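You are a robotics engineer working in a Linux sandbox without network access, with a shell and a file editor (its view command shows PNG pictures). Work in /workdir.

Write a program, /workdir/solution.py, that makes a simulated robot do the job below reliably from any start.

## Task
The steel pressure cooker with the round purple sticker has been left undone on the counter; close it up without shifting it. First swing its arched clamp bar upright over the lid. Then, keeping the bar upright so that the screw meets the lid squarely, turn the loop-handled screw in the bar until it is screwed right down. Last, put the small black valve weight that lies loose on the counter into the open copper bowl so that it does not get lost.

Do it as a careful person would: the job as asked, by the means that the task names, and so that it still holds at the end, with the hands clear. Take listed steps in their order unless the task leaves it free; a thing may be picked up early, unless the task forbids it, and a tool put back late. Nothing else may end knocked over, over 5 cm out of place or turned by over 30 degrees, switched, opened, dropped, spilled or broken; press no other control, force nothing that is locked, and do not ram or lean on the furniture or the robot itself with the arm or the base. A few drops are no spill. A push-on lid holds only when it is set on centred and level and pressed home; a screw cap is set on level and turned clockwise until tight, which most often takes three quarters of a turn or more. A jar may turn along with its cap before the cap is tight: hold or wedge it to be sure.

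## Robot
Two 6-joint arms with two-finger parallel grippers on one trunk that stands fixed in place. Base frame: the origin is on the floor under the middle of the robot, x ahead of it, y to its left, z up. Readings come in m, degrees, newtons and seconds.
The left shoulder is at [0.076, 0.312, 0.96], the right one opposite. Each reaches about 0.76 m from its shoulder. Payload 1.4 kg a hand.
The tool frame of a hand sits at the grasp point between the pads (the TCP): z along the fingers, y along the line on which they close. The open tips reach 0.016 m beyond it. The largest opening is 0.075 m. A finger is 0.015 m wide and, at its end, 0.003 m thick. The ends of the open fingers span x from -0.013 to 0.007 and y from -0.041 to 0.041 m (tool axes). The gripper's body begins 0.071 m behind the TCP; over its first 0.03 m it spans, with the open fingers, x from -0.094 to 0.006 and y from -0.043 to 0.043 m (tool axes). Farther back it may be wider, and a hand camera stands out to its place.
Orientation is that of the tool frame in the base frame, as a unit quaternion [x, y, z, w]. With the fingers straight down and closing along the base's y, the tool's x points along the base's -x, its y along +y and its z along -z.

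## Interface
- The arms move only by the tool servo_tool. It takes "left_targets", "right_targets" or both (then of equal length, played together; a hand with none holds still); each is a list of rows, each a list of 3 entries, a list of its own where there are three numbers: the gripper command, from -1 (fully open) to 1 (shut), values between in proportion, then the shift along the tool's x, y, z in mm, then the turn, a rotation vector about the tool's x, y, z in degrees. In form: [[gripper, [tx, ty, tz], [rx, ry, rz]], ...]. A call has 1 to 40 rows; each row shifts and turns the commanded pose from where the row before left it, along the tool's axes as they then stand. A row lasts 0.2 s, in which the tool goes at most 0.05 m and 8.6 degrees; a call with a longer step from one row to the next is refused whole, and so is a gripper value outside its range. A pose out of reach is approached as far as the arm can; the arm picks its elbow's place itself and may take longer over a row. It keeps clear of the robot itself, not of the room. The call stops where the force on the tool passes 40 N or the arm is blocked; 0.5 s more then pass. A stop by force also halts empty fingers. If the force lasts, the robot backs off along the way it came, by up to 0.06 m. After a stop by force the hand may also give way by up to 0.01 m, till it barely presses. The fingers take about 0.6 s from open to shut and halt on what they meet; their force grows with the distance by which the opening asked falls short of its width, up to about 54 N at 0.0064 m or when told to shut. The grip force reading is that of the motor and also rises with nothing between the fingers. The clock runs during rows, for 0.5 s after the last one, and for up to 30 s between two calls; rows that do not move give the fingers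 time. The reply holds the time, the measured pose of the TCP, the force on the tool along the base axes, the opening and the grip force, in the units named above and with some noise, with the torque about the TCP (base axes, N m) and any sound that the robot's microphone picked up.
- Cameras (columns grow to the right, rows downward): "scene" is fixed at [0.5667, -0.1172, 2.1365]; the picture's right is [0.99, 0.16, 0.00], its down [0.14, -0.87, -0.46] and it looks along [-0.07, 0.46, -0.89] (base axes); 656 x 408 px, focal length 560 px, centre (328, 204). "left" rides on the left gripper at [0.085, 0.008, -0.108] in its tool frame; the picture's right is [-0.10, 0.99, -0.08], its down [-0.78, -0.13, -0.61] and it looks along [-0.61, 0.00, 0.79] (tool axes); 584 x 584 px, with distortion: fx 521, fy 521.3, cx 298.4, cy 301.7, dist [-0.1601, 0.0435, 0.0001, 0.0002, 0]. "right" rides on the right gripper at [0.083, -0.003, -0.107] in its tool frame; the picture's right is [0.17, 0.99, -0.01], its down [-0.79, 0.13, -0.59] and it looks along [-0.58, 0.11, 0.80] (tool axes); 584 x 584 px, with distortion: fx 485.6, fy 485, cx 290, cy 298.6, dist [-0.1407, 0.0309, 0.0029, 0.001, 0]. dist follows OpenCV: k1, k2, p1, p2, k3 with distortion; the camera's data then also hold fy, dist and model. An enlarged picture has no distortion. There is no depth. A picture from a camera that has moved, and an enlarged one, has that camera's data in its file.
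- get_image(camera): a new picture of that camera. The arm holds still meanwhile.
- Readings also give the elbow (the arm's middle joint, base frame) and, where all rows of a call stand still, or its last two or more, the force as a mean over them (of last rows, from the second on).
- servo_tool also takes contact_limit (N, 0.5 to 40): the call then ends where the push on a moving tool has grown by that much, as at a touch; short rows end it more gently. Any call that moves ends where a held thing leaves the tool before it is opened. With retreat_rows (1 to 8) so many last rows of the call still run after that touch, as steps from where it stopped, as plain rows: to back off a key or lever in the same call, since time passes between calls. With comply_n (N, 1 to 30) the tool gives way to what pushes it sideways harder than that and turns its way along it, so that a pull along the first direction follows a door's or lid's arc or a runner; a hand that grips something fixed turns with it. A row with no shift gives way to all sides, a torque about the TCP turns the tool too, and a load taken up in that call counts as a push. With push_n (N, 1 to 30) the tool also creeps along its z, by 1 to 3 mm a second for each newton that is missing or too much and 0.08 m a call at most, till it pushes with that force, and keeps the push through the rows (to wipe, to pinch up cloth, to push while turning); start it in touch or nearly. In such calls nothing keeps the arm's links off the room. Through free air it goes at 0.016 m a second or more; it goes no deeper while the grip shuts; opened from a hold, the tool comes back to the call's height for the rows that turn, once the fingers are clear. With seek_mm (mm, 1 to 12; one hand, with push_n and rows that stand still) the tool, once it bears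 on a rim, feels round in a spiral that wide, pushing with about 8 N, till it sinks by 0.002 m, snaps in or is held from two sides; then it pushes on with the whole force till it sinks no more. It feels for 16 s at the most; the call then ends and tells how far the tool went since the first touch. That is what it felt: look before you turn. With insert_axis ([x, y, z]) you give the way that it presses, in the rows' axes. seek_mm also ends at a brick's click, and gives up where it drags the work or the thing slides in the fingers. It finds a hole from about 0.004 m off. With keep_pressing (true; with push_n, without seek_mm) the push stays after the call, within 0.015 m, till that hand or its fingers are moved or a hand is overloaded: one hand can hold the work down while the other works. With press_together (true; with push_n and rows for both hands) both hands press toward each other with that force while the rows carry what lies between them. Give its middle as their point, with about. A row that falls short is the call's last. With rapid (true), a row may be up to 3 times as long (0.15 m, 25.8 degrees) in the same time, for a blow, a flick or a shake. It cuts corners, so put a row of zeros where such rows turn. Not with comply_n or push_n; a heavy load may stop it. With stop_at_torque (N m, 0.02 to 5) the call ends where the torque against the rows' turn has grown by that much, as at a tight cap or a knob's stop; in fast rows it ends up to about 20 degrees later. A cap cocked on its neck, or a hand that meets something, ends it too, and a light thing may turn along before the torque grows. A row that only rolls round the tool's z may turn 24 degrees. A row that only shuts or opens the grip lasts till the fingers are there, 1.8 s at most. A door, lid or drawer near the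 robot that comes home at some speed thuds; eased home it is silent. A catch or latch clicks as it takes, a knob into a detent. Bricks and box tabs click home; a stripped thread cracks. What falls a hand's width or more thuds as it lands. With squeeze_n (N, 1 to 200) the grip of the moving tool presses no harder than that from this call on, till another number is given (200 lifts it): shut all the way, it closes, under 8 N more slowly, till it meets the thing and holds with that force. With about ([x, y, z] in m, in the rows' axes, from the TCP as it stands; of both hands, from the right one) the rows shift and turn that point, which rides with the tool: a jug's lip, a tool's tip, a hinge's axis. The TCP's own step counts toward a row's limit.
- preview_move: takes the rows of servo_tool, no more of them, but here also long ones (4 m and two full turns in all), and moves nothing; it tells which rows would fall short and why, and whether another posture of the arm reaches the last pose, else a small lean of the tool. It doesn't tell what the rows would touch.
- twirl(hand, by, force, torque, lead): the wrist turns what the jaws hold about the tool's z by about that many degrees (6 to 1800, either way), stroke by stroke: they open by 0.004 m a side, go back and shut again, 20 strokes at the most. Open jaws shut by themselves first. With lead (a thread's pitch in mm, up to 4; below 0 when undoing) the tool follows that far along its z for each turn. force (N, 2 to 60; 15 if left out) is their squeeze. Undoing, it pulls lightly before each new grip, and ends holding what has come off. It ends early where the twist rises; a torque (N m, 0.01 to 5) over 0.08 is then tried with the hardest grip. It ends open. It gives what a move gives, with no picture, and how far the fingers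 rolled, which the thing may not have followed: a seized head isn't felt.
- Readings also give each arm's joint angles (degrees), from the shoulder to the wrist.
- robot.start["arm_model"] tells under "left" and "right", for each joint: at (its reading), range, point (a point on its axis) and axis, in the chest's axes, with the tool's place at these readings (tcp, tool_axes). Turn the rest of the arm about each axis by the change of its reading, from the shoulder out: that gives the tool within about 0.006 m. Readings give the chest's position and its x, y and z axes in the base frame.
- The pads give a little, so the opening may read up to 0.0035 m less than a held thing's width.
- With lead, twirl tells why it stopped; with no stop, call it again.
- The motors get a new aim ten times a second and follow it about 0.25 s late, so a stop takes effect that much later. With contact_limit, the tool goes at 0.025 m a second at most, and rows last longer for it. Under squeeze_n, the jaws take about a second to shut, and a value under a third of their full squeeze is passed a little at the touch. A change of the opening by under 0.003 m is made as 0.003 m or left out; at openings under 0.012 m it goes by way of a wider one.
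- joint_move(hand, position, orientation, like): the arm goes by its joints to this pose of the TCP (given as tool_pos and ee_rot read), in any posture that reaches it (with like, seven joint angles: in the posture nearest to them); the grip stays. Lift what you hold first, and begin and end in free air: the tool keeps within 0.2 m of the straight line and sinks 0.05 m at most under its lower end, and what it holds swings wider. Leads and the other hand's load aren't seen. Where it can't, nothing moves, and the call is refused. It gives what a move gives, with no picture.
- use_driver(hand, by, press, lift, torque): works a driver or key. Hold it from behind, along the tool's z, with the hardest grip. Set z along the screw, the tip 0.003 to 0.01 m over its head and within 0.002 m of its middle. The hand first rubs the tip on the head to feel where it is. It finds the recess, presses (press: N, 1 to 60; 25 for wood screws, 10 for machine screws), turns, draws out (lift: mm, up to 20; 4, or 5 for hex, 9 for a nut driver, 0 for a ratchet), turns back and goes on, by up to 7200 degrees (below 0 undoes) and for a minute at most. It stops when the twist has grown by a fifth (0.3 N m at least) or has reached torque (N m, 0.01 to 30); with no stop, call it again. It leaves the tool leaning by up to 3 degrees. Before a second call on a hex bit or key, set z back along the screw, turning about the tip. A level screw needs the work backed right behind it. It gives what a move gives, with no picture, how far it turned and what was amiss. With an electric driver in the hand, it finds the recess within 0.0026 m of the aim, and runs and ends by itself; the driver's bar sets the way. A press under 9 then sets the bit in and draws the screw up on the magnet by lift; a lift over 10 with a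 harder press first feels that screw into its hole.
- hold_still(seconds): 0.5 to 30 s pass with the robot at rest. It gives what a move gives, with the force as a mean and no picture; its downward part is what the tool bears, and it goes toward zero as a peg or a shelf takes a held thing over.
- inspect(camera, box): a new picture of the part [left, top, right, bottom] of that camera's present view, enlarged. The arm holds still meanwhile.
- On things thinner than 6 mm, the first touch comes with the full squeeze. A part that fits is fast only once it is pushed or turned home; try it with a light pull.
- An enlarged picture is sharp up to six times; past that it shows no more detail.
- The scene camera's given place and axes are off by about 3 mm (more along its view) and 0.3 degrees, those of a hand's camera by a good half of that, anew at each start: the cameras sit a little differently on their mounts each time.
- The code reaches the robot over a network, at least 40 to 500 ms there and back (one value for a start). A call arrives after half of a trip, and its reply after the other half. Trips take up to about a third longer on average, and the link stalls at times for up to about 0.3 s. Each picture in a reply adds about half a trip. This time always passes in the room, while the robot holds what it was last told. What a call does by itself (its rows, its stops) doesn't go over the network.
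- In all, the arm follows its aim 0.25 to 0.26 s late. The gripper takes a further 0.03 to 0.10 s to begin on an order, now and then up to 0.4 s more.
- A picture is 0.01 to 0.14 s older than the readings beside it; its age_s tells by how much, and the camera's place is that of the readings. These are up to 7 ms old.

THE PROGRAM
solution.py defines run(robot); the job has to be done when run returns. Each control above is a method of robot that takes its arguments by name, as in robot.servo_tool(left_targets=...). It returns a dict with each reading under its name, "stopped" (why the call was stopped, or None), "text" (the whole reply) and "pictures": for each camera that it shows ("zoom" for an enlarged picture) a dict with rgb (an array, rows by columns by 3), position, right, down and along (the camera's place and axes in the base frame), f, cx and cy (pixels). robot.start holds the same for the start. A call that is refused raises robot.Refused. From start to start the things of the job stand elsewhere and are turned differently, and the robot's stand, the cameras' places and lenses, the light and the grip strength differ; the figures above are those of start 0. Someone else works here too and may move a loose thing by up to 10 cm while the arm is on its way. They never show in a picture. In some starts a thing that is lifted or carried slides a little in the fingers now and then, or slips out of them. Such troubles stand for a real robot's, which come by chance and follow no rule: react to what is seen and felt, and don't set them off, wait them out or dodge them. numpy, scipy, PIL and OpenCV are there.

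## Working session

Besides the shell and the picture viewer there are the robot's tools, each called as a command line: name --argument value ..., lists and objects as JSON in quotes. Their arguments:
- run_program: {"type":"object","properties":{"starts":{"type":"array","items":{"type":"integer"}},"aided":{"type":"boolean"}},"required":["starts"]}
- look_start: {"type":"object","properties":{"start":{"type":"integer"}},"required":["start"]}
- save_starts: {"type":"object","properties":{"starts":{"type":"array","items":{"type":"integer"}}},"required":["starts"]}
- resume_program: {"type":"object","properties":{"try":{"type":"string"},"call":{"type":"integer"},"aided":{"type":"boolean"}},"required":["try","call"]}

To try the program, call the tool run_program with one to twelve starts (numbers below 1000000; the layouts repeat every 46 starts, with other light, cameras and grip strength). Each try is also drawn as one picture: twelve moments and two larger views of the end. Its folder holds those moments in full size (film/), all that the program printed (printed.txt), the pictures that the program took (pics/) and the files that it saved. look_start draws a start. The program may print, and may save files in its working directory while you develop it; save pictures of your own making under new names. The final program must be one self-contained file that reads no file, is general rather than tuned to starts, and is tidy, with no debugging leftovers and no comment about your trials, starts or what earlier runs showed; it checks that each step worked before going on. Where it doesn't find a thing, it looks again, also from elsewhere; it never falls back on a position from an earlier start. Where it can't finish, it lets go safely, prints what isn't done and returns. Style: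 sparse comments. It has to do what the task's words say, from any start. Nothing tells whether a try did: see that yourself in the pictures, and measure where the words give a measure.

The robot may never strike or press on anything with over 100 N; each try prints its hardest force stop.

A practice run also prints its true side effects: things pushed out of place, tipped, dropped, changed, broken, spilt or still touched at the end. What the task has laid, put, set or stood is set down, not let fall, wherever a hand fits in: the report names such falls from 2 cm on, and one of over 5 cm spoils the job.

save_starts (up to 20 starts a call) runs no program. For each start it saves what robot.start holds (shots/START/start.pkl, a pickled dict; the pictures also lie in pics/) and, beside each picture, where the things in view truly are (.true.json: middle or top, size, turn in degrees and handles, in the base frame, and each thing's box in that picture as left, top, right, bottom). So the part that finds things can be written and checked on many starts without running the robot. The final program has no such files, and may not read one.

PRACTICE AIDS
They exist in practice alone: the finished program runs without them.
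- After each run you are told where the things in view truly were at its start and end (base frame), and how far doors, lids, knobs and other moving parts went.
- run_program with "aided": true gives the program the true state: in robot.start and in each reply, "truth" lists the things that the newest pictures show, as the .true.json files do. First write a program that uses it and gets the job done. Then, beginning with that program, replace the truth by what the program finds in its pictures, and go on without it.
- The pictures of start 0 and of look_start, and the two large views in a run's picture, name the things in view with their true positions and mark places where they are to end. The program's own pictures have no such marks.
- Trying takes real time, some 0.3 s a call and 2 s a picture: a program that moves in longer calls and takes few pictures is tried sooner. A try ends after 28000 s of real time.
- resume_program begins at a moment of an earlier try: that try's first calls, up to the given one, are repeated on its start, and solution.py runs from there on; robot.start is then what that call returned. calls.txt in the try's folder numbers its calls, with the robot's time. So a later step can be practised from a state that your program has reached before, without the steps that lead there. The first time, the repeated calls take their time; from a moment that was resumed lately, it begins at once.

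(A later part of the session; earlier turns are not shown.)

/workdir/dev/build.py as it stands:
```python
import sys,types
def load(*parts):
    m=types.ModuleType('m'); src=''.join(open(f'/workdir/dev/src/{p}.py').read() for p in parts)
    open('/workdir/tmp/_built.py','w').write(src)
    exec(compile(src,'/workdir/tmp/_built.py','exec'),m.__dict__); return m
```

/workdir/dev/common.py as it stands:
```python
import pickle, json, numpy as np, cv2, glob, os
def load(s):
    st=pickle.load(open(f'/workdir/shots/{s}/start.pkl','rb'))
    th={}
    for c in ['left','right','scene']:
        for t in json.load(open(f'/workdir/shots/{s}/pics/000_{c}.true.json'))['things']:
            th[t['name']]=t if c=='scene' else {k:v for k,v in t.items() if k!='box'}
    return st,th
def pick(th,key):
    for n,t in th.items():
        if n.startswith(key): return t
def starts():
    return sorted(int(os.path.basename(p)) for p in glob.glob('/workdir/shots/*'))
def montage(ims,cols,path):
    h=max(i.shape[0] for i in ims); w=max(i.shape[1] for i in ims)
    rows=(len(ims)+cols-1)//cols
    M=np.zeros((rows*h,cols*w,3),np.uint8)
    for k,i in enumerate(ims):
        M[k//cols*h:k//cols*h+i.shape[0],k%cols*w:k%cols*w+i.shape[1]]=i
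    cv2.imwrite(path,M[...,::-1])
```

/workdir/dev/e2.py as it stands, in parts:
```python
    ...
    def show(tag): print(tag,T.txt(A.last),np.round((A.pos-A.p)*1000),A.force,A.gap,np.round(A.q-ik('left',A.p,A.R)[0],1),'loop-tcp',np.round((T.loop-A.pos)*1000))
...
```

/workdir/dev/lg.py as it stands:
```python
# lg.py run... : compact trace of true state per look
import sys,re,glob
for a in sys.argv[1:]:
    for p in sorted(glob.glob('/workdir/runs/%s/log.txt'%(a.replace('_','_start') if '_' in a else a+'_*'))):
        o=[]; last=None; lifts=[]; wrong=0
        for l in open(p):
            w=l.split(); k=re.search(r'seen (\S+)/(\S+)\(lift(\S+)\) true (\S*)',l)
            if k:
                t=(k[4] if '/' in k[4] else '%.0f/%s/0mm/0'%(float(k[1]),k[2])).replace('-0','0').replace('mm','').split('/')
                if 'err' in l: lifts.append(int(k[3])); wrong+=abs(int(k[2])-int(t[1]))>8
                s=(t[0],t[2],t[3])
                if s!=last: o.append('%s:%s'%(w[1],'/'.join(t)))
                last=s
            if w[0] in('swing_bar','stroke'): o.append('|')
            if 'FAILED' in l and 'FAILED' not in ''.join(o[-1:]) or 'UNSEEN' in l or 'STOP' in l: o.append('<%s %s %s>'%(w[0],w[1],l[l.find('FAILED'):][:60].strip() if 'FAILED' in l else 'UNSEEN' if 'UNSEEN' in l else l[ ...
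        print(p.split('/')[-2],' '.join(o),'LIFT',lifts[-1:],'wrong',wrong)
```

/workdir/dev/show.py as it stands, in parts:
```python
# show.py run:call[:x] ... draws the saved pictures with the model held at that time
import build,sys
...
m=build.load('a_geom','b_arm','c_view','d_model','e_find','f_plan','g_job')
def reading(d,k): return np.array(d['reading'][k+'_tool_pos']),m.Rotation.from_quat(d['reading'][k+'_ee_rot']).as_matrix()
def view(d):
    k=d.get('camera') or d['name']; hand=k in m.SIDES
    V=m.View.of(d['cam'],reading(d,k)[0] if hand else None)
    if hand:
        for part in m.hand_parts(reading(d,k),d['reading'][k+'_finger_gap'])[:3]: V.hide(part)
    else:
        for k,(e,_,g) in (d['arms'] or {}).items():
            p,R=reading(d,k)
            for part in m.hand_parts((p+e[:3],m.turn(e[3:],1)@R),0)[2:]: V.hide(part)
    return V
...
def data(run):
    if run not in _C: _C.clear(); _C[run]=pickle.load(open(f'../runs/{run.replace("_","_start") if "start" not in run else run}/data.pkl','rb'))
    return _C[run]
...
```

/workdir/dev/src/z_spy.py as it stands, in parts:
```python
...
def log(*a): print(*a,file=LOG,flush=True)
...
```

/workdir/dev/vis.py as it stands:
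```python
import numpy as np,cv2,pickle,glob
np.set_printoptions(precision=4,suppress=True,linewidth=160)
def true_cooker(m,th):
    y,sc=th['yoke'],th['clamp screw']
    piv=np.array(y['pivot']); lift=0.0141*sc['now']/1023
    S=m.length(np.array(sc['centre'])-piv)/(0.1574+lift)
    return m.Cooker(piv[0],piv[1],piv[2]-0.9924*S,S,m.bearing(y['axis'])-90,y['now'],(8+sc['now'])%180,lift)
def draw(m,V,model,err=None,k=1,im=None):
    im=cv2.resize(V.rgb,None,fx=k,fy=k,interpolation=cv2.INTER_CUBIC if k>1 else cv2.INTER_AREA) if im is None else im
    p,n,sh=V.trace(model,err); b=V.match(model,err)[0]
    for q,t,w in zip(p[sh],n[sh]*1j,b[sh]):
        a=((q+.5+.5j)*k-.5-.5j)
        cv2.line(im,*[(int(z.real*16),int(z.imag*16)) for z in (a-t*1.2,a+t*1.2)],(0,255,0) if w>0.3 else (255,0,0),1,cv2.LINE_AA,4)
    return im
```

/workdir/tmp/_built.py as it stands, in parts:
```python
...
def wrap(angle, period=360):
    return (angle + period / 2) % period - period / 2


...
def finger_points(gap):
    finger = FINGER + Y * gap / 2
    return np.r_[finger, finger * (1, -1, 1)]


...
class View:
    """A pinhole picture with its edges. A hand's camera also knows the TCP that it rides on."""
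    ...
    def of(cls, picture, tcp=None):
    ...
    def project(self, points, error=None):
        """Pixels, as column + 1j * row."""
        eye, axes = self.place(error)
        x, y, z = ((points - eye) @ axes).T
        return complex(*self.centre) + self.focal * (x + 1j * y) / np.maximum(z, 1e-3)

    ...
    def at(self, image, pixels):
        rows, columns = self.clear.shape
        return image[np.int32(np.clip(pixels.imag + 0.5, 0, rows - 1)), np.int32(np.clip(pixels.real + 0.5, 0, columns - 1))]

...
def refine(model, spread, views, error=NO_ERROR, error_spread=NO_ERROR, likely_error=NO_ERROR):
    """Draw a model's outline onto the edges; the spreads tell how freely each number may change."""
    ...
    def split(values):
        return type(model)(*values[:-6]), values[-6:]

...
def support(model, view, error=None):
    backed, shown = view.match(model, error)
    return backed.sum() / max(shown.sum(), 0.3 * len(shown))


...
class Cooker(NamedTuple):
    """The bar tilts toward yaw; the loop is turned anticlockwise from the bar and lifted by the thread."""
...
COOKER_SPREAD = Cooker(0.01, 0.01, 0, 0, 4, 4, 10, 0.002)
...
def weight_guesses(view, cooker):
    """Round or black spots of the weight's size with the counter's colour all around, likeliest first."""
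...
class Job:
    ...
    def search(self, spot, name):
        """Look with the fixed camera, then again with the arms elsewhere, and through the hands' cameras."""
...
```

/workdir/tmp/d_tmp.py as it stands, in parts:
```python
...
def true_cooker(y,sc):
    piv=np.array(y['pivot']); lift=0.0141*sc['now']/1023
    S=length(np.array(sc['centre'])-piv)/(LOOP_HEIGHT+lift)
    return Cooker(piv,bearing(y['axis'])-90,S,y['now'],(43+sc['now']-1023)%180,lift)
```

View /workdir/tmp/a.png

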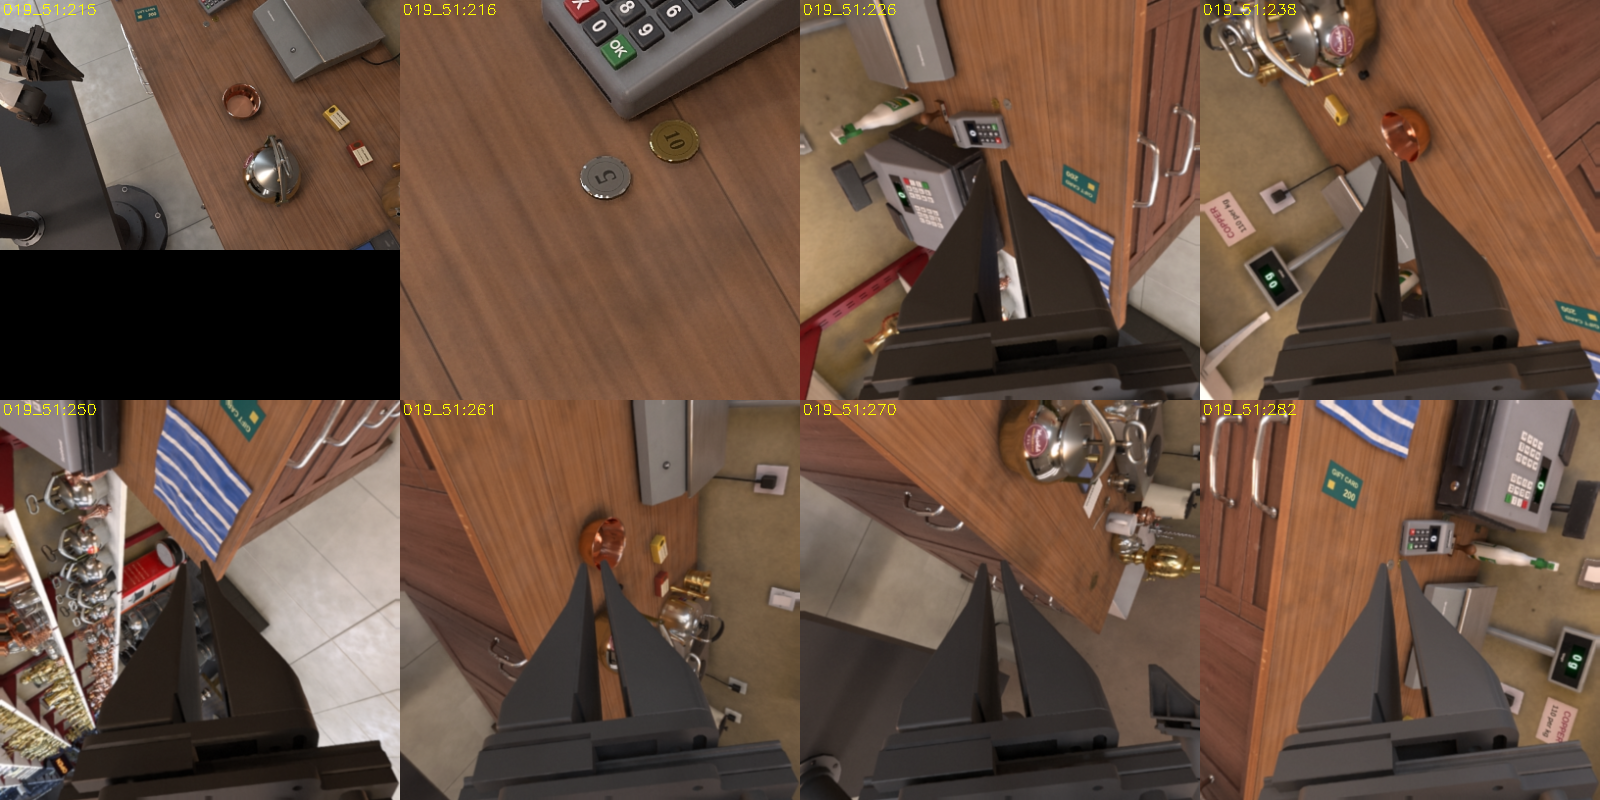

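```bash
cd /workdir/dev; cat > t40.py <<'E'
import show,sys
from show import m,np
D=show.data('019_51')
for d in D:
    if d['name'] in m.SIDES and 204<d['n']<360:
        V=show.view(d); c=m.Cooker(*d['cooker']); w=np.array(d['truth']['pressure cooker valve']['centre'])
        px=V.project(w)
        print(d['n'],d['name'],np.round(px),V.at(V.clear,px),[np.round((g.middle-w)[:2]*1000).tolist() for g in m.weight_guesses(V,c)])
E
python3 t40.py; python3 show.py 019_51:239,240,241,242,294,306,318,330
```

```text
226 left (97-297j) False [[-82.0, 434.0], [-109.0, 431.0], [-274.0, 535.0], [-271.0, 560.0], [-223.0, 525.0], [-352.0, 520.0], [85.0, 554.0], [88.0, 475.0], [-230.0, 546.0]]
238 left (144+78j) True [[-83.0, 35.0], [-100.0, 40.0], [-223.0, 539.0], [-29.0, -2.0], [82.0, 58.0], [-232.0, 562.0], [-49.0, 143.0], [137.0, -173.0], [-355.0, 320.0], [-35.0, 166.0], [2.0, -52.0]]
250 left (10884-121656j) False [[-230.0, 859.0], [-218.0, 876.0], [-404.0, 460.0]]
261 left (235+194j) False [[143.0, 243.0]]
270 left (245-29j) False [[38.0, -437.0], [66.0, -391.0], [30.0, -419.0], [-53.0, -430.0], [137.0, -355.0]]
282 left (167+365j) False [[17.0, 547.0], [25.0, 516.0], [-59.0, 532.0], [-57.0, 517.0], [20.0, 530.0], [-28.0, 536.0], [-38.0, 507.0], [-16.0, 509.0], [37.0, 646.0], [96.0, 672.0], [53.0, 651.0], [-5.0, 523.0], [-11.0, 538.0], [101.0, 626.0], [123.0, 624.0], [50.0, 559.0]]
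294 right (269-236j) False [[76.0, -514.0], [20.0, -551.0], [50.0, -560.0], [14.0, -720.0], [34.0, -564.0], [-35.0, -317.0], [-2.0, -730.0], [134.0, -302.0], [67.0, -386.0]]
306 right (227+99j) True [[79.0, -526.0], [98.0, -239.0], [-49.0, -175.0], [109.0, 8.0], [-26.0, 152.0], [-125.0, -152.0], [-31.0, 121.0], [121.0, -377.0], [-5.0, -1.0], [73.0, -191.0], [-136.0, -33.0]]
318 right (-293-5195j) False [[-454.0, -750.0], [-479.0, -766.0], [-407.0, -694.0], [-379.0, -466.0], [-352.0, -503.0], [-359.0, -437.0], [-296.0, -589.0]]
330 right (161+154j) True [[-53.0, 370.0], [-83.0, 370.0], [136.0, -125.0], [-19.0, 175.0], [127.0, -14.0], [-14.0, 136.0], [-29.0, 160.0], [122.0, 83.0], [53.0, -74.0], [-64.0, -139.0]]
342 right (159-106j) False [[-88.0, 355.0], [-59.0, 353.0], [-254.0, 495.0], [117.0, 419.0], [-205.0, 457.0]]
354 right (229+326j) True [[68.0, -554.0], [122.0, -541.0], [122.0, -481.0], [31.0, -596.0], [16.0, -584.0], [-377.0, -242.0], [149.0, -115.0], [-34.0, -350.0], [127.0, -395.0], [164.0, -226.0], [-38.0, -116.0], [4.0, -646.0], [-35.0, -425.0], [-23.0, -109.0]]
```

View /workdir/tmp/a.png

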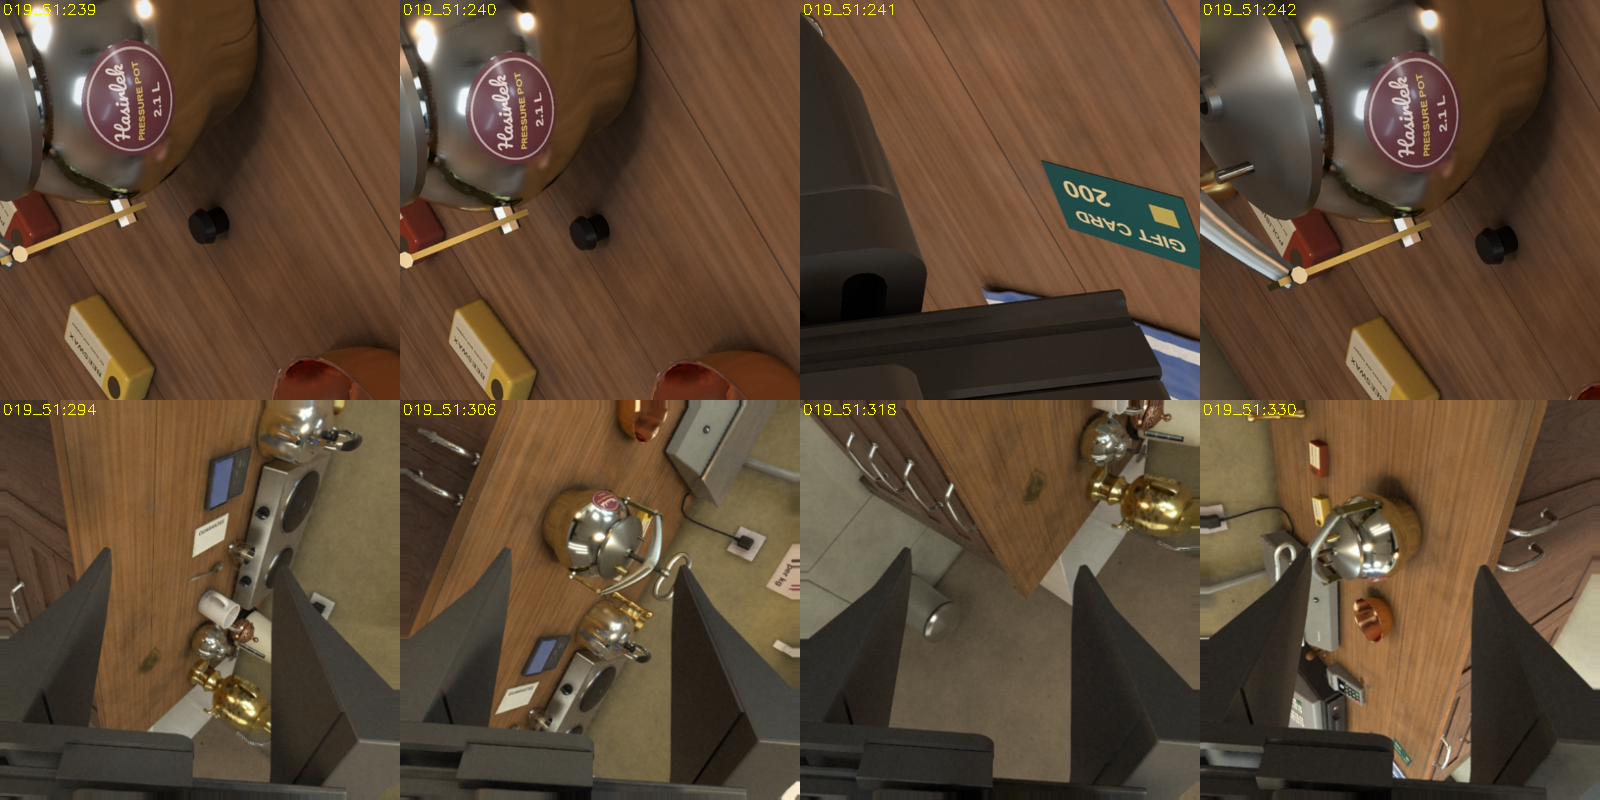

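```bash
cd /workdir/dev; cp -r src ../tmp/src_019; grep -B16 "^close_cooker" ../runs/019_start12/log.txt; python3 lg.py 019_24 019_13 019_25; grep -B10 "^close_cooker" ../runs/019_start25/log.txt
```

```text
raise_arms 4  
 spot_cooker 6  sup 0.63 [0.712, -0.015, 0.0, 0.933, 221.465, 69.593, 131.242, 0.014] 
 spot_bowl 8  sup 0.59 [0.811, 0.255, 0.839, 0.933, 0.001, -0.005] 
  travel 10  left [46, 47, 107, -72, 112, -68] gap 28.3 
  watch 12 seen 69.8/1023(lift+2) true 70/1023/0mm/0 err [-13, -2, 12] [-2, -39, 14] sup 0.65 
  align 17  err [-15, -4, 12] [-1, -40, 13] sup 0.62 Cooker 
  align 19  err [-15, -5, 12] [-1, -40, 13] sup 0.53 Cooker 
   watch 22 seen 69.9/1001(lift+2) true 70/999/1mm/1 sup 0.59 
STOP 23 stopped in row 4 (left hand): the held thing left the tool; the commanded pose is now the measured o
  lift_bar 23  FAILED stopped in row 4 (left hand): the held thing left the tool; the commanded pose is now the measured one
 swing_bar 28  FAILED stopped in row 4 (left hand): the held thing left the tool; the commanded pose is now the measured one
close_cooker 28  FAILED stopped in row 4 (left hand): the held thing left the tool; the commanded pose is now the measured one
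--
  stroke 117  skew 38 False
  watch 121 seen 0.2/616(lift+76) true 0/617/4mm/2 err [8, -3, -18] [-29, 9, 16] sup 0.59 
   watch 132 seen -0.0/537(lift+82) true -0/534/4mm/2 err [12, -5, -17] [-27, 10, 16] sup 0.65 
  stroke 140  skew 38 False
  watch 143 seen 0.1/435(lift+86) true 0/436/4mm/2 err [8, -3, -18] [-30, 10, 17] sup 0.65 
   watch 154 seen 0.0/355(lift+88) true -0/352/4mm/2 err [12, -5, -17] [-30, 11, 19] sup 0.66 
  stroke 162  skew 38 False
  watch 165 seen 0.1/252(lift+78) true 0/252/4mm/2 err [9, -3, -17] [-31, 10, 16] sup 0.68 
   watch 176 seen 0.6/173(lift+83) true -0/171/4mm/1 err [11, -6, -17] [-30, 11, 15] sup 0.64 
  stroke 183  skew 38 False
  watch 186 seen 0.2/75(lift+85) true 0/76/4mm/1 err [8, -3, -18] [-32, 10, 15] sup 0.67 
   watch 196 seen 0.1/-8(lift+85) true -0/11/4mm/1 err [10, -5, -17] [-33, 8, 13] sup 0.57 
   watch 199 seen 0.3/-9(lift+86) true -0/8/4mm/1 err [10, -6, -18] [-31, 7, 12] sup 0.55 
  stroke 201  skew 38 True
  watch 204 seen 0.4/-9(lift+86) true 0/8/4mm/1 err [8, -2, -19] [-30, 6, 14] sup 0.60 
 turn_screw 204  
close_cooker 204  
019_start24 12:70/1023/0/0 24:70/1023/0/1 26:61/1020/1/0 28:42/1010/1/0 30:24/1008/1/0 32:9/1007/1/0 34:4/1006/1/0 38:3/1005/1/0 44:2/1005/1/0 | 64:0/1057/1/1 | <STOP 0 TIP [21, 3, 0]> | | <STOP 0 TIP [9, 5, 0]> 134:0/566/2/0 | <STOP 0 TIP [8, 4, 0]> | <STOP 0 TIP [9, 2, 0]> | <STOP 0 TIP [11, 2, 0]> 206:0/0/3/-1 | <STOP 0 TIP [7, 0, 0]> <pick 236 FAILED the weight is not between the fingers> LIFT [82] wrong 5
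019_start13 12:70/1023/0/0 22:70/1023/0/1 24:66/1023/2/-3 26:39/1023/2/-1 28:22/1022/1/0 30:8/1021/1/0 32:2/1021/1/0 34:0/1021/1/0 | | 85:1/758/1/0 | 98:0/659/1/0 | 133:0/392/1/-1 | 147:1/307/1/-1 158:2/222/1/-1 | 170:0/111/1/-1 | 216:2/24/1/-1 223:0/24/1/-1 229:0/0/3/-3 232:0/0/4/-4 | <align 259 UNSEEN> <pick 260 FAILED the weight is not where it was> LIFT [73] wrong 0
019_start25 12:70/1023/0/0 21:70/1023/0/-1 23:68/1024/4/-3 25:41/1024/5/-3 27:23/1023/5/-2 29:8/1023/5/-2 31:0/1023/5/-2 | | | | | | | | LIFT [83] wrong 0
  watch 151 seen -0.1/257(lift+84) true 0/256/5mm/-2 err [-10, 5, 2] [29, -9, -9] sup 0.70 
   watch 162 seen 0.5/174(lift+82) true -0/174/5mm/-2 err [-12, 1, 2] [25, -9, -7] sup 0.60 
  stroke 170  skew 38 False
  watch 174 seen -0.2/81(lift+86) true 0/80/5mm/-2 err [-11, 6, 1] [26, -8, -9] sup 0.68 
   watch 184 seen 0.5/12(lift+89) true -0/13/5mm/-2 err [-13, 3, 1] [25, -11, -10] sup 0.60 
   watch 187 seen 0.5/4(lift+91) true -0/4/5mm/-2 err [-13, 1, 1] [24, -10, -7] sup 0.62 
   watch 190 seen 0.5/2(lift+90) true -0/2/5mm/-2 err [-12, 1, 1] [23, -13, -4] sup 0.64 
  stroke 192  skew 38 True
  watch 195 seen 0.7/2(lift+83) true 0/2/5mm/-2 err [-11, 4, 1] [25, -14, 2] sup 0.64 
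 turn_screw 195  
close_cooker 195  
```

```bash
cd /workdir/dev; python3 show.py 019_12:195,196,203,204; cat vis.py common.py | head -60
```

```text
import numpy as np,cv2,pickle,glob
np.set_printoptions(precision=4,suppress=True,linewidth=160)
def true_cooker(m,th):
    y,sc=th['yoke'],th['clamp screw']
    piv=np.array(y['pivot']); lift=0.0141*sc['now']/1023
    S=m.length(np.array(sc['centre'])-piv)/(0.1574+lift)
    return m.Cooker(piv[0],piv[1],piv[2]-0.9924*S,S,m.bearing(y['axis'])-90,y['now'],(8+sc['now'])%180,lift)
def draw(m,V,model,err=None,k=1,im=None):
    im=cv2.resize(V.rgb,None,fx=k,fy=k,interpolation=cv2.INTER_CUBIC if k>1 else cv2.INTER_AREA) if im is None else im
    p,n,sh=V.trace(model,err); b=V.match(model,err)[0]
    for q,t,w in zip(p[sh],n[sh]*1j,b[sh]):
        a=((q+.5+.5j)*k-.5-.5j)
        cv2.line(im,*[(int(z.real*16),int(z.imag*16)) for z in (a-t*1.2,a+t*1.2)],(0,255,0) if w>0.3 else (255,0,0),1,cv2.LINE_AA,4)
    return im
import pickle, json, numpy as np, cv2, glob, os
def load(s):
    st=pickle.load(open(f'/workdir/shots/{s}/start.pkl','rb'))
    th={}
    for c in ['left','right','scene']:
        for t in json.load(open(f'/workdir/shots/{s}/pics/000_{c}.true.json'))['things']:
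            th[t['name']]=t if c=='scene' else {k:v for k,v in t.items() if k!='box'}
    return st,th
def pick(th,key):
    for n,t in th.items():
        if n.startswith(key): return t
def starts():
    return sorted(int(os.path.basename(p)) for p in glob.glob('/workdir/shots/*'))
def montage(ims,cols,path):
    h=max(i.shape[0] for i in ims); w=max(i.shape[1] for i in ims)
    rows=(len(ims)+cols-1)//cols
    M=np.zeros((rows*h,cols*w,3),np.uint8)
    for k,i in enumerate(ims):
        M[k//cols*h:k//cols*h+i.shape[0],k%cols*w:k%cols*w+i.shape[1]]=i
    cv2.imwrite(path,M[...,::-1])
```

View /workdir/tmp/a.png

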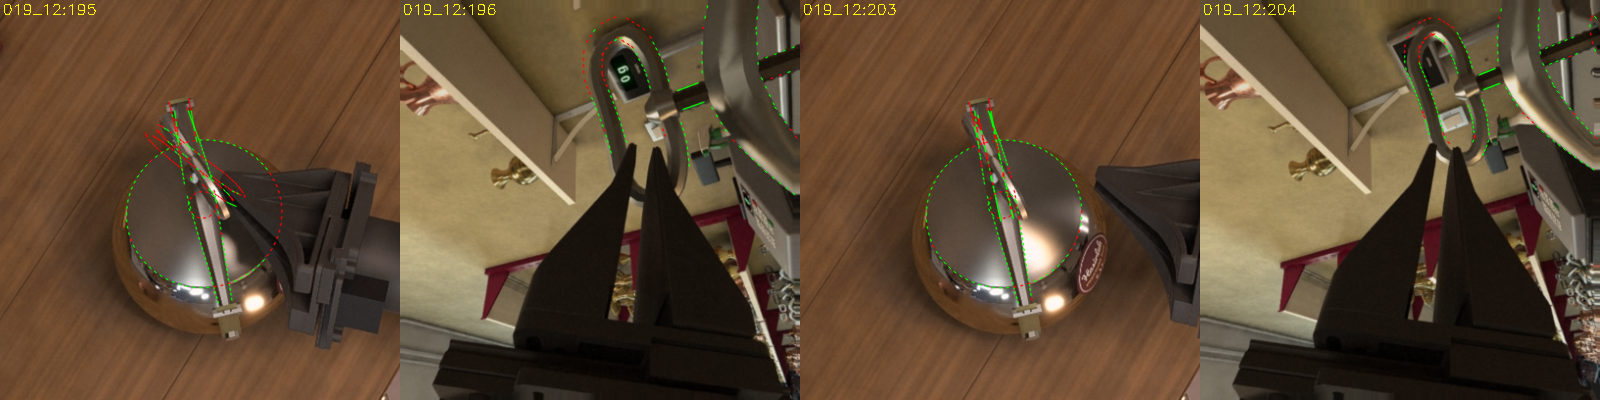

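```bash
cd /workdir/dev; python3 - <<'E'
import re,glob,numpy as np
rows=[]
for p in sorted(glob.glob('../runs/01[6-9]_*/log.txt')):
    o=[]
    for l in open(p):
        k=re.search(r'watch (\d+) seen (\S+)/(\S+)\(lift\S+\) true (\S+)/(\S+)/(\S+)/(\S+) err',l)
        if k:
            e=(float(k[3])-float(k[5])+90)%180-90; t=float(k[5]); rows.append((t,e))
            if t<30: o.append('%d(%+d)'%(t,e))
            elif abs(e)>5: o.append('[%s %d %+d]'%(k[1],t,e))
    print(p.split('/')[2],' '.join(o))
E
```

```text
016_start16 10(-1) 6(-1) 1(+0) 0(-6) 0(+0) 0(-5) 0(-4) 0(-5)
016_start2 18(-1) 0(+0) 0(+0) 0(+0) 0(+0) 0(+0)
016_start28 16(+0) 0(+0) 0(+0) 0(+0) 0(-1) 0(-1)
016_start44 28(+1) 11(-1) 1(+0) 0(+0) 0(+0) 0(+0)
017_start10 19(-1) 0(+0) 0(+1) 0(+0)
017_start13 
017_start19 23(-1) 0(-6) 0(-1) 0(-1)
017_start20 15(+0) 4(+0) 0(+1) 0(+1) 0(+1) 0(+0) 0(+0)
017_start23 24(+0) 11(+0) 1(+0) 0(+0) 0(-1) 0(+0) 0(+0)
017_start32 14(+1) 8(+0) 1(+0) 0(+0) 0(+0) 0(+0)
017_start39 [61 938 -46] 18(+0) 7(+0) 6(-14) 0(-5) 0(-5) 0(-5) 0(-3) 0(-3)
017_start42 25(+1) 8(-5) 1(+0) 0(+0) 0(+0) 0(+0)
017_start45 11(+0) 0(-5) 0(-5) 0(-5) 0(-2) 0(+0)
017_start5 15(+0) 10(+2) 0(+0) 0(+1) 0(+1) 0(+0)
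017_start6 16(-1) 10(-1) 0(+0) 0(+0) 0(+0) 0(+0) 0(+0) 0(+0)
017_start74 [111 712 +13] [133 534 -14] [156 351 +10] 16(+0) 4(+0) 1(-1) 0(+0) 0(+0) 0(+0)
018_start13 
018_start16 15(-1) 5(-1) 0(-5) 0(-5) 0(-6)
018_start17 [91 737 -15] [114 549 -6] 13(+2) 0(-1) 0(-1) 0(-1) 0(+0)
018_start19 20(+1) 0(-1) 0(-1) 0(+0)
018_start2 18(-1) 1(+0) 0(+1) 0(+0) 0(+0)
018_start22 [70 895 +21] 10(-1) 4(-1) 0(+0) 0(+0) 0(+0)
018_start23 25(+0) 7(-1) 4(-1) 0(-1) 0(+0) 0(+0)
018_start35 20(+0) 4(+0) 0(+0) 0(+1) 0(+1) 0(+0)
018_start36 19(-1) 0(+1) 0(+0) 0(+0) 0(+1)
018_start42 23(-1) 2(+1) 2(+5) 2(+3) 0(+0) 0(+0) 0(+0)
018_start45 19(-1) 3(-2) 0(-3) 0(+0) 0(+0)
018_start51 
019_start11 8(-2) 3(-2) 0(-8) 0(-2)
019_start12 [88 909 -17] 11(-19) 8(-17) 8(-17)
019_start13 28(+0) 16(+0) 11(+0) 11(-1) 11(-1) 9(+0) 5(+0) 4(-1) 1(-1) 24(+0) 24(-1) 5(+0) 0(-1) 0(+0) 0(+0)
019_start18 11(-1) 2(+0) 0(-1) 0(+0)
019_start21 20(+0) 0(+2) 0(+2) 0(+2)
019_start24 [64 1057 +7] 23(+0) 0(+0) 0(+0) 0(+1)
019_start25 13(-1) 4(+0) 2(+0) 2(+0)
019_start3 18(+2) 0(+0) 0(+0) 0(+0)
019_start51 10(+0) 0(-10) 0(+1) 0(+0)
019_start8 9(+0) 0(+0) 0(+0) 0(-1)
```

```bash
cd /workdir/dev; cat > t41.py <<'E'
import show,sys,pickle,re,glob
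from show import m,np
from multiprocessing import Pool
def work(run):
    D=show.data(run); out=[]
    for i,d in enumerate(D):
        if 'after' in d and d['name'] in m.SIDES and D[i-1]['name']=='zoom':
            true=d['truth']['clamp screw']['now']; c=m.Cooker(*d['after'])
            if c.tilt>20: continue
            e0=m.wrap(c.loop-8-true,180)
            if true>30 and abs(e0)<5 and i%6: continue
            V,H=show.view(D[i-1]),show.view(d); err=d['result']; res=[]
            for more in (0,7,14,21,-7,-14):
                f,e=m.refine(c._replace(loop=c.loop+more),m.COOKER_SPREAD._replace(lift=0),[V,H],err,0.4*m.ERROR_SPREAD,err)
                res.append((m.wrap(f.loop-8-true,180),m.support(f,V),m.support(f,H,e)))
            out.append((run,d['n'],true,e0,res))
    return out
if __name__=='__main__':
    runs=[p.split('/')[2] for p in sorted(glob.glob('../runs/01[7-9]_*/data.pkl'))]
    R=sum(Pool(2).map(work,runs,1),[]); pickle.dump(R,open('../tmp/t41.pkl','wb'))
E
time OMP_NUM_THREADS=1 OPENBLAS_NUM_THREADS=1 python3 t41.py; python3 - <<'E'
import pickle,numpy as np
R=pickle.load(open('/workdir/tmp/t41.pkl','rb')); print(len(R))
for run,n,t,e0,res in R:
    b=max(res,key=lambda r:r[1]+r[2])
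    if abs(e0)>4 or abs(b[0])>4: print(run,n,'%.0f  %.0f -> %.0f'%(t,e0,b[0]),' '.join('%.0f:%.0f/%.0f'%(r[0],100*r[1],100*r[2]) for r in res) if abs(b[0])>4 else '')
E
```

```text
256
017_start19 192 -0  -6 -> -1 
017_start19 200 -0  -1 -> -6 -1:57/57 -0:58/56 12:50/39 18:48/39 -6:61/55 -14:54/40
017_start39 61 938  -46 -> -46 -46:55/40 -45:48/40 -32:41/43 -24:39/46 -49:49/37 -59:41/32
017_start39 183 6  -13 -> -0 
017_start39 186 -0  -5 -> -5 -5:53/63 -1:51/64 4:44/60 11:41/50 -8:52/58 -19:43/41
017_start39 189 -0  -5 -> -1 
017_start39 192 -0  -5 -> -5 -5:51/65 -0:51/64 4:46/61 12:39/47 -7:51/60 -16:44/45
017_start42 175 8  -5 -> 0 
017_start45 195 0  -5 -> -0 
017_start45 201 0  -5 -> -0 
017_start45 204 0  -5 -> -0 
017_start6 96 724  4 -> -1 
017_start74 111 712  13 -> 0 
017_start74 133 534  -14 -> -14 -14:50/63 -9:50/55 -4:42/48 6:38/41 -18:44/63 -25:43/53
017_start74 156 351  10 -> 0 
018_start16 194 -0  -5 -> -0 
018_start16 197 -0  -5 -> -0 
018_start16 203 -0  -6 -> -6 -6:59/64 -0:58/63 5:52/59 13:50/56 -13:53/58 -18:47/55
018_start17 91 737  -15 -> 2 
018_start17 114 549  -5 -> -5 -5:52/62 0:48/60 6:47/52 15:42/44 -7:53/60 -19:44/45
018_start22 70 895  22 -> 2 
018_start42 125 385  -5 -> 0 
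018_start42 176 2  5 -> 0 
018_start51 119 545  4 -> -3 
019_start11 174 -0  -8 -> -2 
019_start12 88 909  -17 -> 0 
019_start12 196 11  -19 -> 0 
019_start12 199 8  -17 -> 1 
019_start12 204 8  -17 -> 0 
019_start24 64 1057  7 -> -0 
019_start51 194 -0  -10 -> -5 -10:44/60 -5:40/65 2:43/60 7:40/56 -15:41/52 -23:40/49
real	2m43.142s
user	5m8.479s
sys	0m4.392s
```

```bash
cd /workdir/dev; sed -n '/ swing_bar/,/stroke 12/p' ../runs/019_start24/log.txt | head -24; tail -32 ../runs/019_start24/log.txt | cut -c1-130; cat t26.py
```

```text
 swing_bar 44  
  travel 47  left [11, 17, 100, -49, 68, 67] gap 6.0 
  watch 49 seen 2.2/1185(lift+17) true 2/1005/1mm/0 err [-20, 0, -12] [35, 35, 34] sup 0.52 
  watch 53 seen 1.8/1364(lift+14) true 2/1005/1mm/0 err [-22, -1, -12] [38, 36, 41] sup 0.35 
   watch 64 seen -0.6/1244(lift+13) true 0/1057/1mm/1 err [-19, -3, -16] [48, 32, 44] sup 0.27 
  stroke 72  skew 10 False
STOP 0    TIP [21, 3, 0]
  watch 76 seen 0.6/1193(lift+35) true 0/1014/1mm/1 err [5, -1, -16] [57, 31, 47] sup 0.43 
   watch 87 seen 0.3/1111(lift+18) true -0/930/1mm/1 err [1, -7, -9] [59, 29, 46] sup 0.47 
  stroke 95  skew 10 False
  watch 98 seen 0.3/830(lift+21) true 0/830/1mm/1 err [0, -4, -14] [56, 30, 45] sup 0.50 
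   watch 109 seen -0.2/742(lift+20) true -0/741/1mm/1 err [-3, -6, -14] [61, 22, 44] sup 0.59 
  stroke 117  skew 10 False
STOP 0    TIP [9, 5, 0]
  watch 123 seen 0.1/644(lift+42) true -0/645/1mm/1 err [4, -1, -14] [66, 22, 51] sup 0.47 
   watch 134 seen -0.3/566(lift+44) true -0/566/2mm/0 err [-4, -7, -15] [63, 16, 44] sup 0.57 
  stroke 142  skew 10 False
STOP 0    TIP [8, 4, 0]
  watch 145 seen -0.1/465(lift+45) true 0/466/2mm/0 err [5, -2, -16] [68, 17, 46] sup 0.52 
   watch 156 seen -0.3/383(lift+51) true -0/383/2mm/0 err [-3, -6, -15] [62, 12, 43] sup 0.57 
  stroke 164  skew 10 False
STOP 0    TIP [9, 2, 0]
  watch 167 seen 0.0/283(lift+65) true -0/283/2mm/0 err [5, -2, -17] [62, 11, 40] sup 0.51 
   watch 178 seen -0.2/205(lift+67) true -0/204/2mm/0 err [-4, -6, -16] [62, 6, 36] sup 0.55 
travel 212  left [14, -45, 110, 49, 90, 1] gap 6.0 
 spot_bowl 222  sup 0.72 [0.749, 0.438, 0.958, 1.065, -0.005, -0.008] 
 spot_weight 224  sup 0.83 [0.632, 0.203, 0.958, 1.065, -0.042, 0.0] true [0.65, 0.2, 0.959] 0 
 plan_fetch 224  left 32 
 plan_fetch 224  right 7163 
   travel 226  left [7, 17, 84, 27, 82, 1] gap 44.0 
   align 227  err [-2, -8, -13] [59, -2, 21] sup 0.42 Weight 
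   align 230  err [-2, -8, -10] [59, -4, 21] sup 0.43 Weight 
   align 232  err [-2, -6, -19] [59, -4, 22] sup 0.48 Weight 
  pick 236  left [7, 33, 73, 22, 82, 1] gap 0.0 FAILED the weight is not between the fingers
 carry 236  FAILED the weight is not between the fingers
stow_weight 236  FAILED the weight is not between the fingers
 travel 237  left [8, -45, 110, 51, 91, 0] gap 0.0 
 spot_bowl 240  sup 0.73 [0.749, 0.438, 0.958, 1.065, -0.004, -0.01] 
 spot_weight 242  sup 0.82 [0.633, 0.203, 0.958, 1.065, -0.055, 0.0] true [0.651, 0.201, 0.959] 0 
 plan_fetch 242  left 38 
 plan_fetch 242  right 7197 
   travel 244  left [7, 19, 80, 29, 82, 1] gap 44.2 
   align 245  err [-11, -7, -11] [56, -4, 21] sup 0.59 Weight 
   align 250  err [-11, -5, -8] [56, -5, 21] sup 0.49 Weight 
   align 255  err [-10, -1, -6] [57, -4, 22] sup 0.32 Weight 
  pick 261  left [7, 32, 69, 28, 83, 2] gap 19.6 
   travel 262  left [-13, 53, 27, 36, 84, 3] gap 19.4 
   align 263  err [-28, -9, -12] [51, 35, 18] sup 0.54 Bowl 
   align 265  err [-27, -7, -18] [51, 36, 18] sup 0.65 Bowl 
   align 267  err [-28, -7, -18] [49, 39, 18] sup 0.67 Bowl 
  place 272  left [-13, 61, 23, 29, 84, 4] gap 31.4 True
 carry 272  
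 travel 273  left [-13, -44, 109, 50, 91, 0] gap 31.4 
 spot_bowl 276  sup 0.69 [0.749, 0.438, 0.958, 1.065, -0.004, -0.011] 
 weight_in_bowl 277  True
stow_weight 277  
from show import *
ims=[]
for a in sys.argv[1:]:
    run,ns=a.split(':'); D=data(run)
    for n in map(int,ns.split(',')):
        i=[k for k,d in enumerate(D) if d['n']>=n and 'after' in d and d['name']!='zoom'][0]; z,d=D[i-1],D[i]; V=view(z); k=d['camera']
        e=D[i+1]['arms'][k][0]; p,R=reading(d,k); p=p+e[:3]; R=m.turn(e[3:],1)@R
        c=m.Cooker(*d['after']); im=draw(m,V,c,None,2)
        for q in V.project(p+m.finger_points(0.0055)@R.T)*2: cv2.circle(im,(int(q.real),int(q.imag)),1,(0,255,255),-1)
        q=V.project((p+c.point(.16))/2)*2; x,y=max(int(q.real)-200,0),max(int(q.imag)-170,0); im=im[y:y+340,x:x+400].copy()
        cv2.putText(im,'%s:%d'%(run,d['n']),(2,14),0,.5,(255,255,0)); ims.append(im)
montage(ims,4,'../tmp/a.png')
```

```bash
cd /workdir/dev; cat > t42.py <<'E'
from show import *
from common import *
ims=[]
for s in map(int,sys.argv[1:]):
    st,th=load(s)
    for k in ('left',):
        p=np.array(st[k+'_tool_pos']); R=m.Rotation.from_quat(st[k+'_ee_rot']).as_matrix(); g=st[k+'_finger_gap']
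        V=m.View.of(st['pictures'][k]); im=cv2.resize(V.rgb,None,fx=2,fy=2,interpolation=cv2.INTER_CUBIC)
        im=np.uint8(255*(im/255)**0.6)
        for q in (V.project(p+m.finger_points(g)@R.T)+.5+.5j)*2: cv2.circle(im,(int(q.real),int(q.imag)),1,(0,255,255),-1)
        im=im[240:560].copy(); cv2.putText(im,'%d %s'%(s,k),(2,14),0,.5,(255,255,0)); ims.append(im)
montage(ims,2,'../tmp/a.png')
E
python3 t42.py 24 51 13 3 8 25
```

```text
(no output)
```

View /workdir/tmp/a.png

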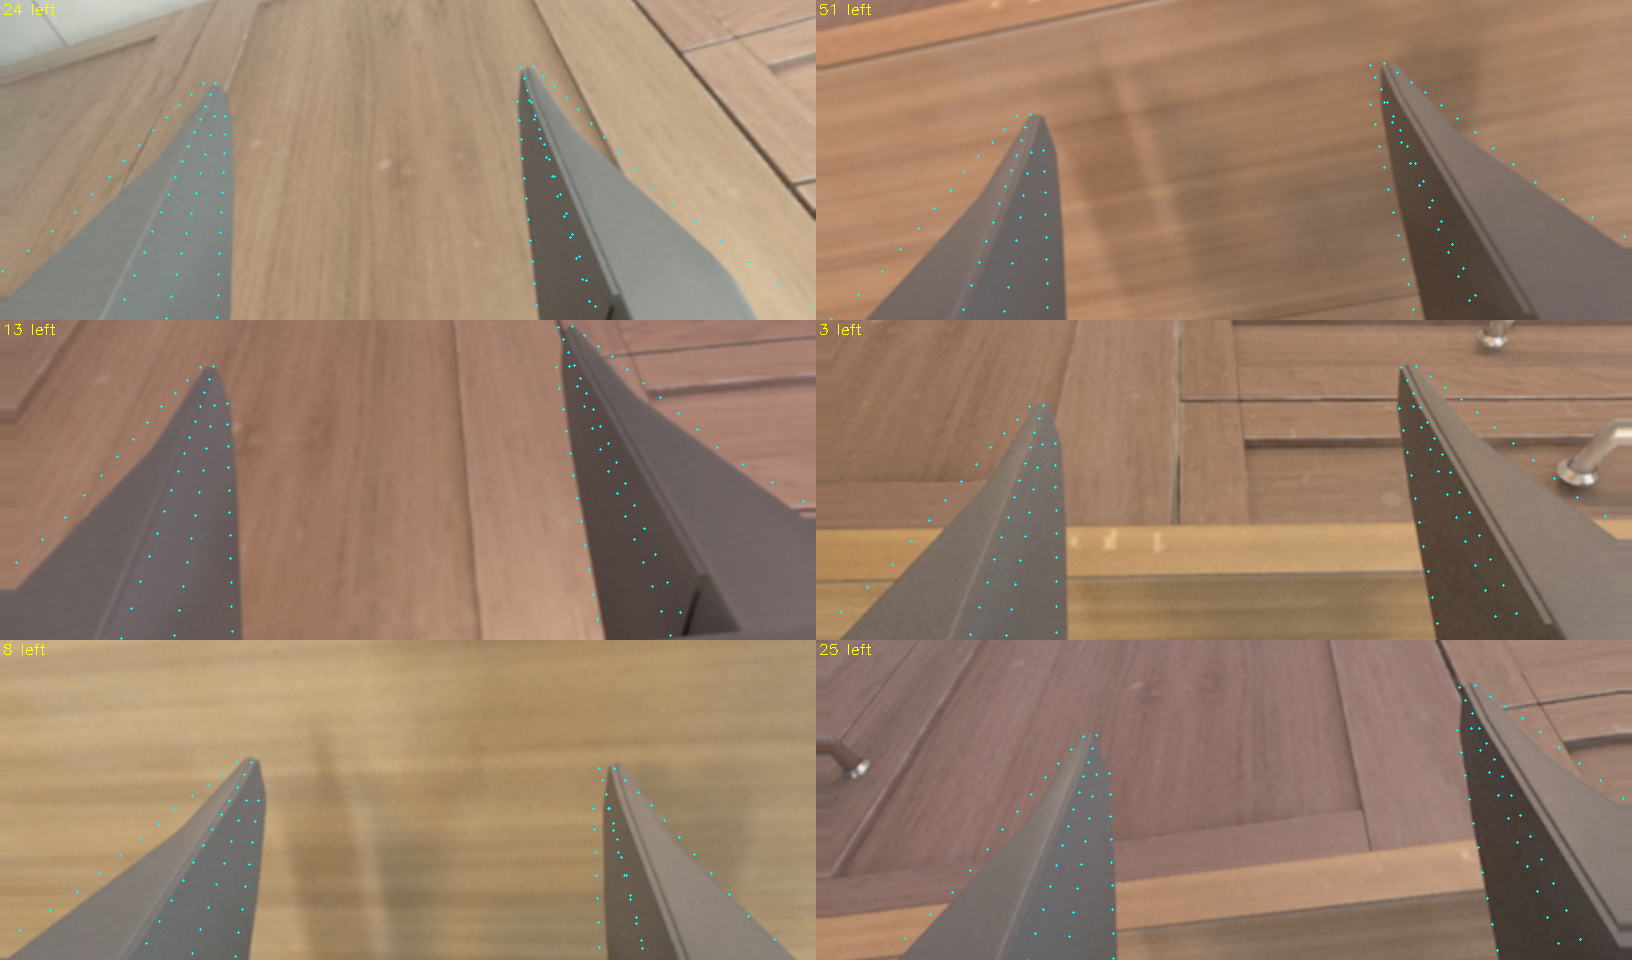

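```bash
cd /workdir/dev; python3 t26.py 019_24:53,123,134 019_51:79; cp ../tmp/a.png ../tmp/b.png; python3 show.py 019_24:49,53,123,134; python3 - <<'E'
import cv2,numpy as np
a,b=cv2.imread('/workdir/tmp/a.png'),cv2.imread('/workdir/tmp/b.png'); cv2.imwrite('/workdir/tmp/a.png',np.vstack([b[:,:1600],a[:,:1600]]))
E
head -4 ../runs/019_start24/log.txt; python3 - <<'E'
from show import *
for r in ('019_24','019_51'):
    D=data(r); d=[d for d in D if 'after' in d][10]; print(np.round(d['after'],4), np.round(true_cooker(m,d['truth']),4))
E
```

```text
raise_arms 4  
 spot_cooker 6  sup 0.70 [0.677, 0.056, 0.0, 1.065, 150.844, 69.646, 131.157, 0.013] 
 spot_bowl 8  sup 0.72 [0.749, 0.438, 0.958, 1.065, -0.004, -0.007] 
  travel 10  left [29, -12, 147, -57, 114, 33] gap 70.0 
[  0.679    0.0555   0.       1.0646 150.6488   2.162  112.9703   0.0163] [   0.695     0.052    -0.0081    1.0631 -209.389     1.6     113.2       0.0139]
[  0.5947  -0.1261   0.       0.9224 164.3893   0.093  131.7203   0.0141] [   0.595    -0.123    -0.0072    0.9212 -195.7086    0.      131.8       0.0141]
```

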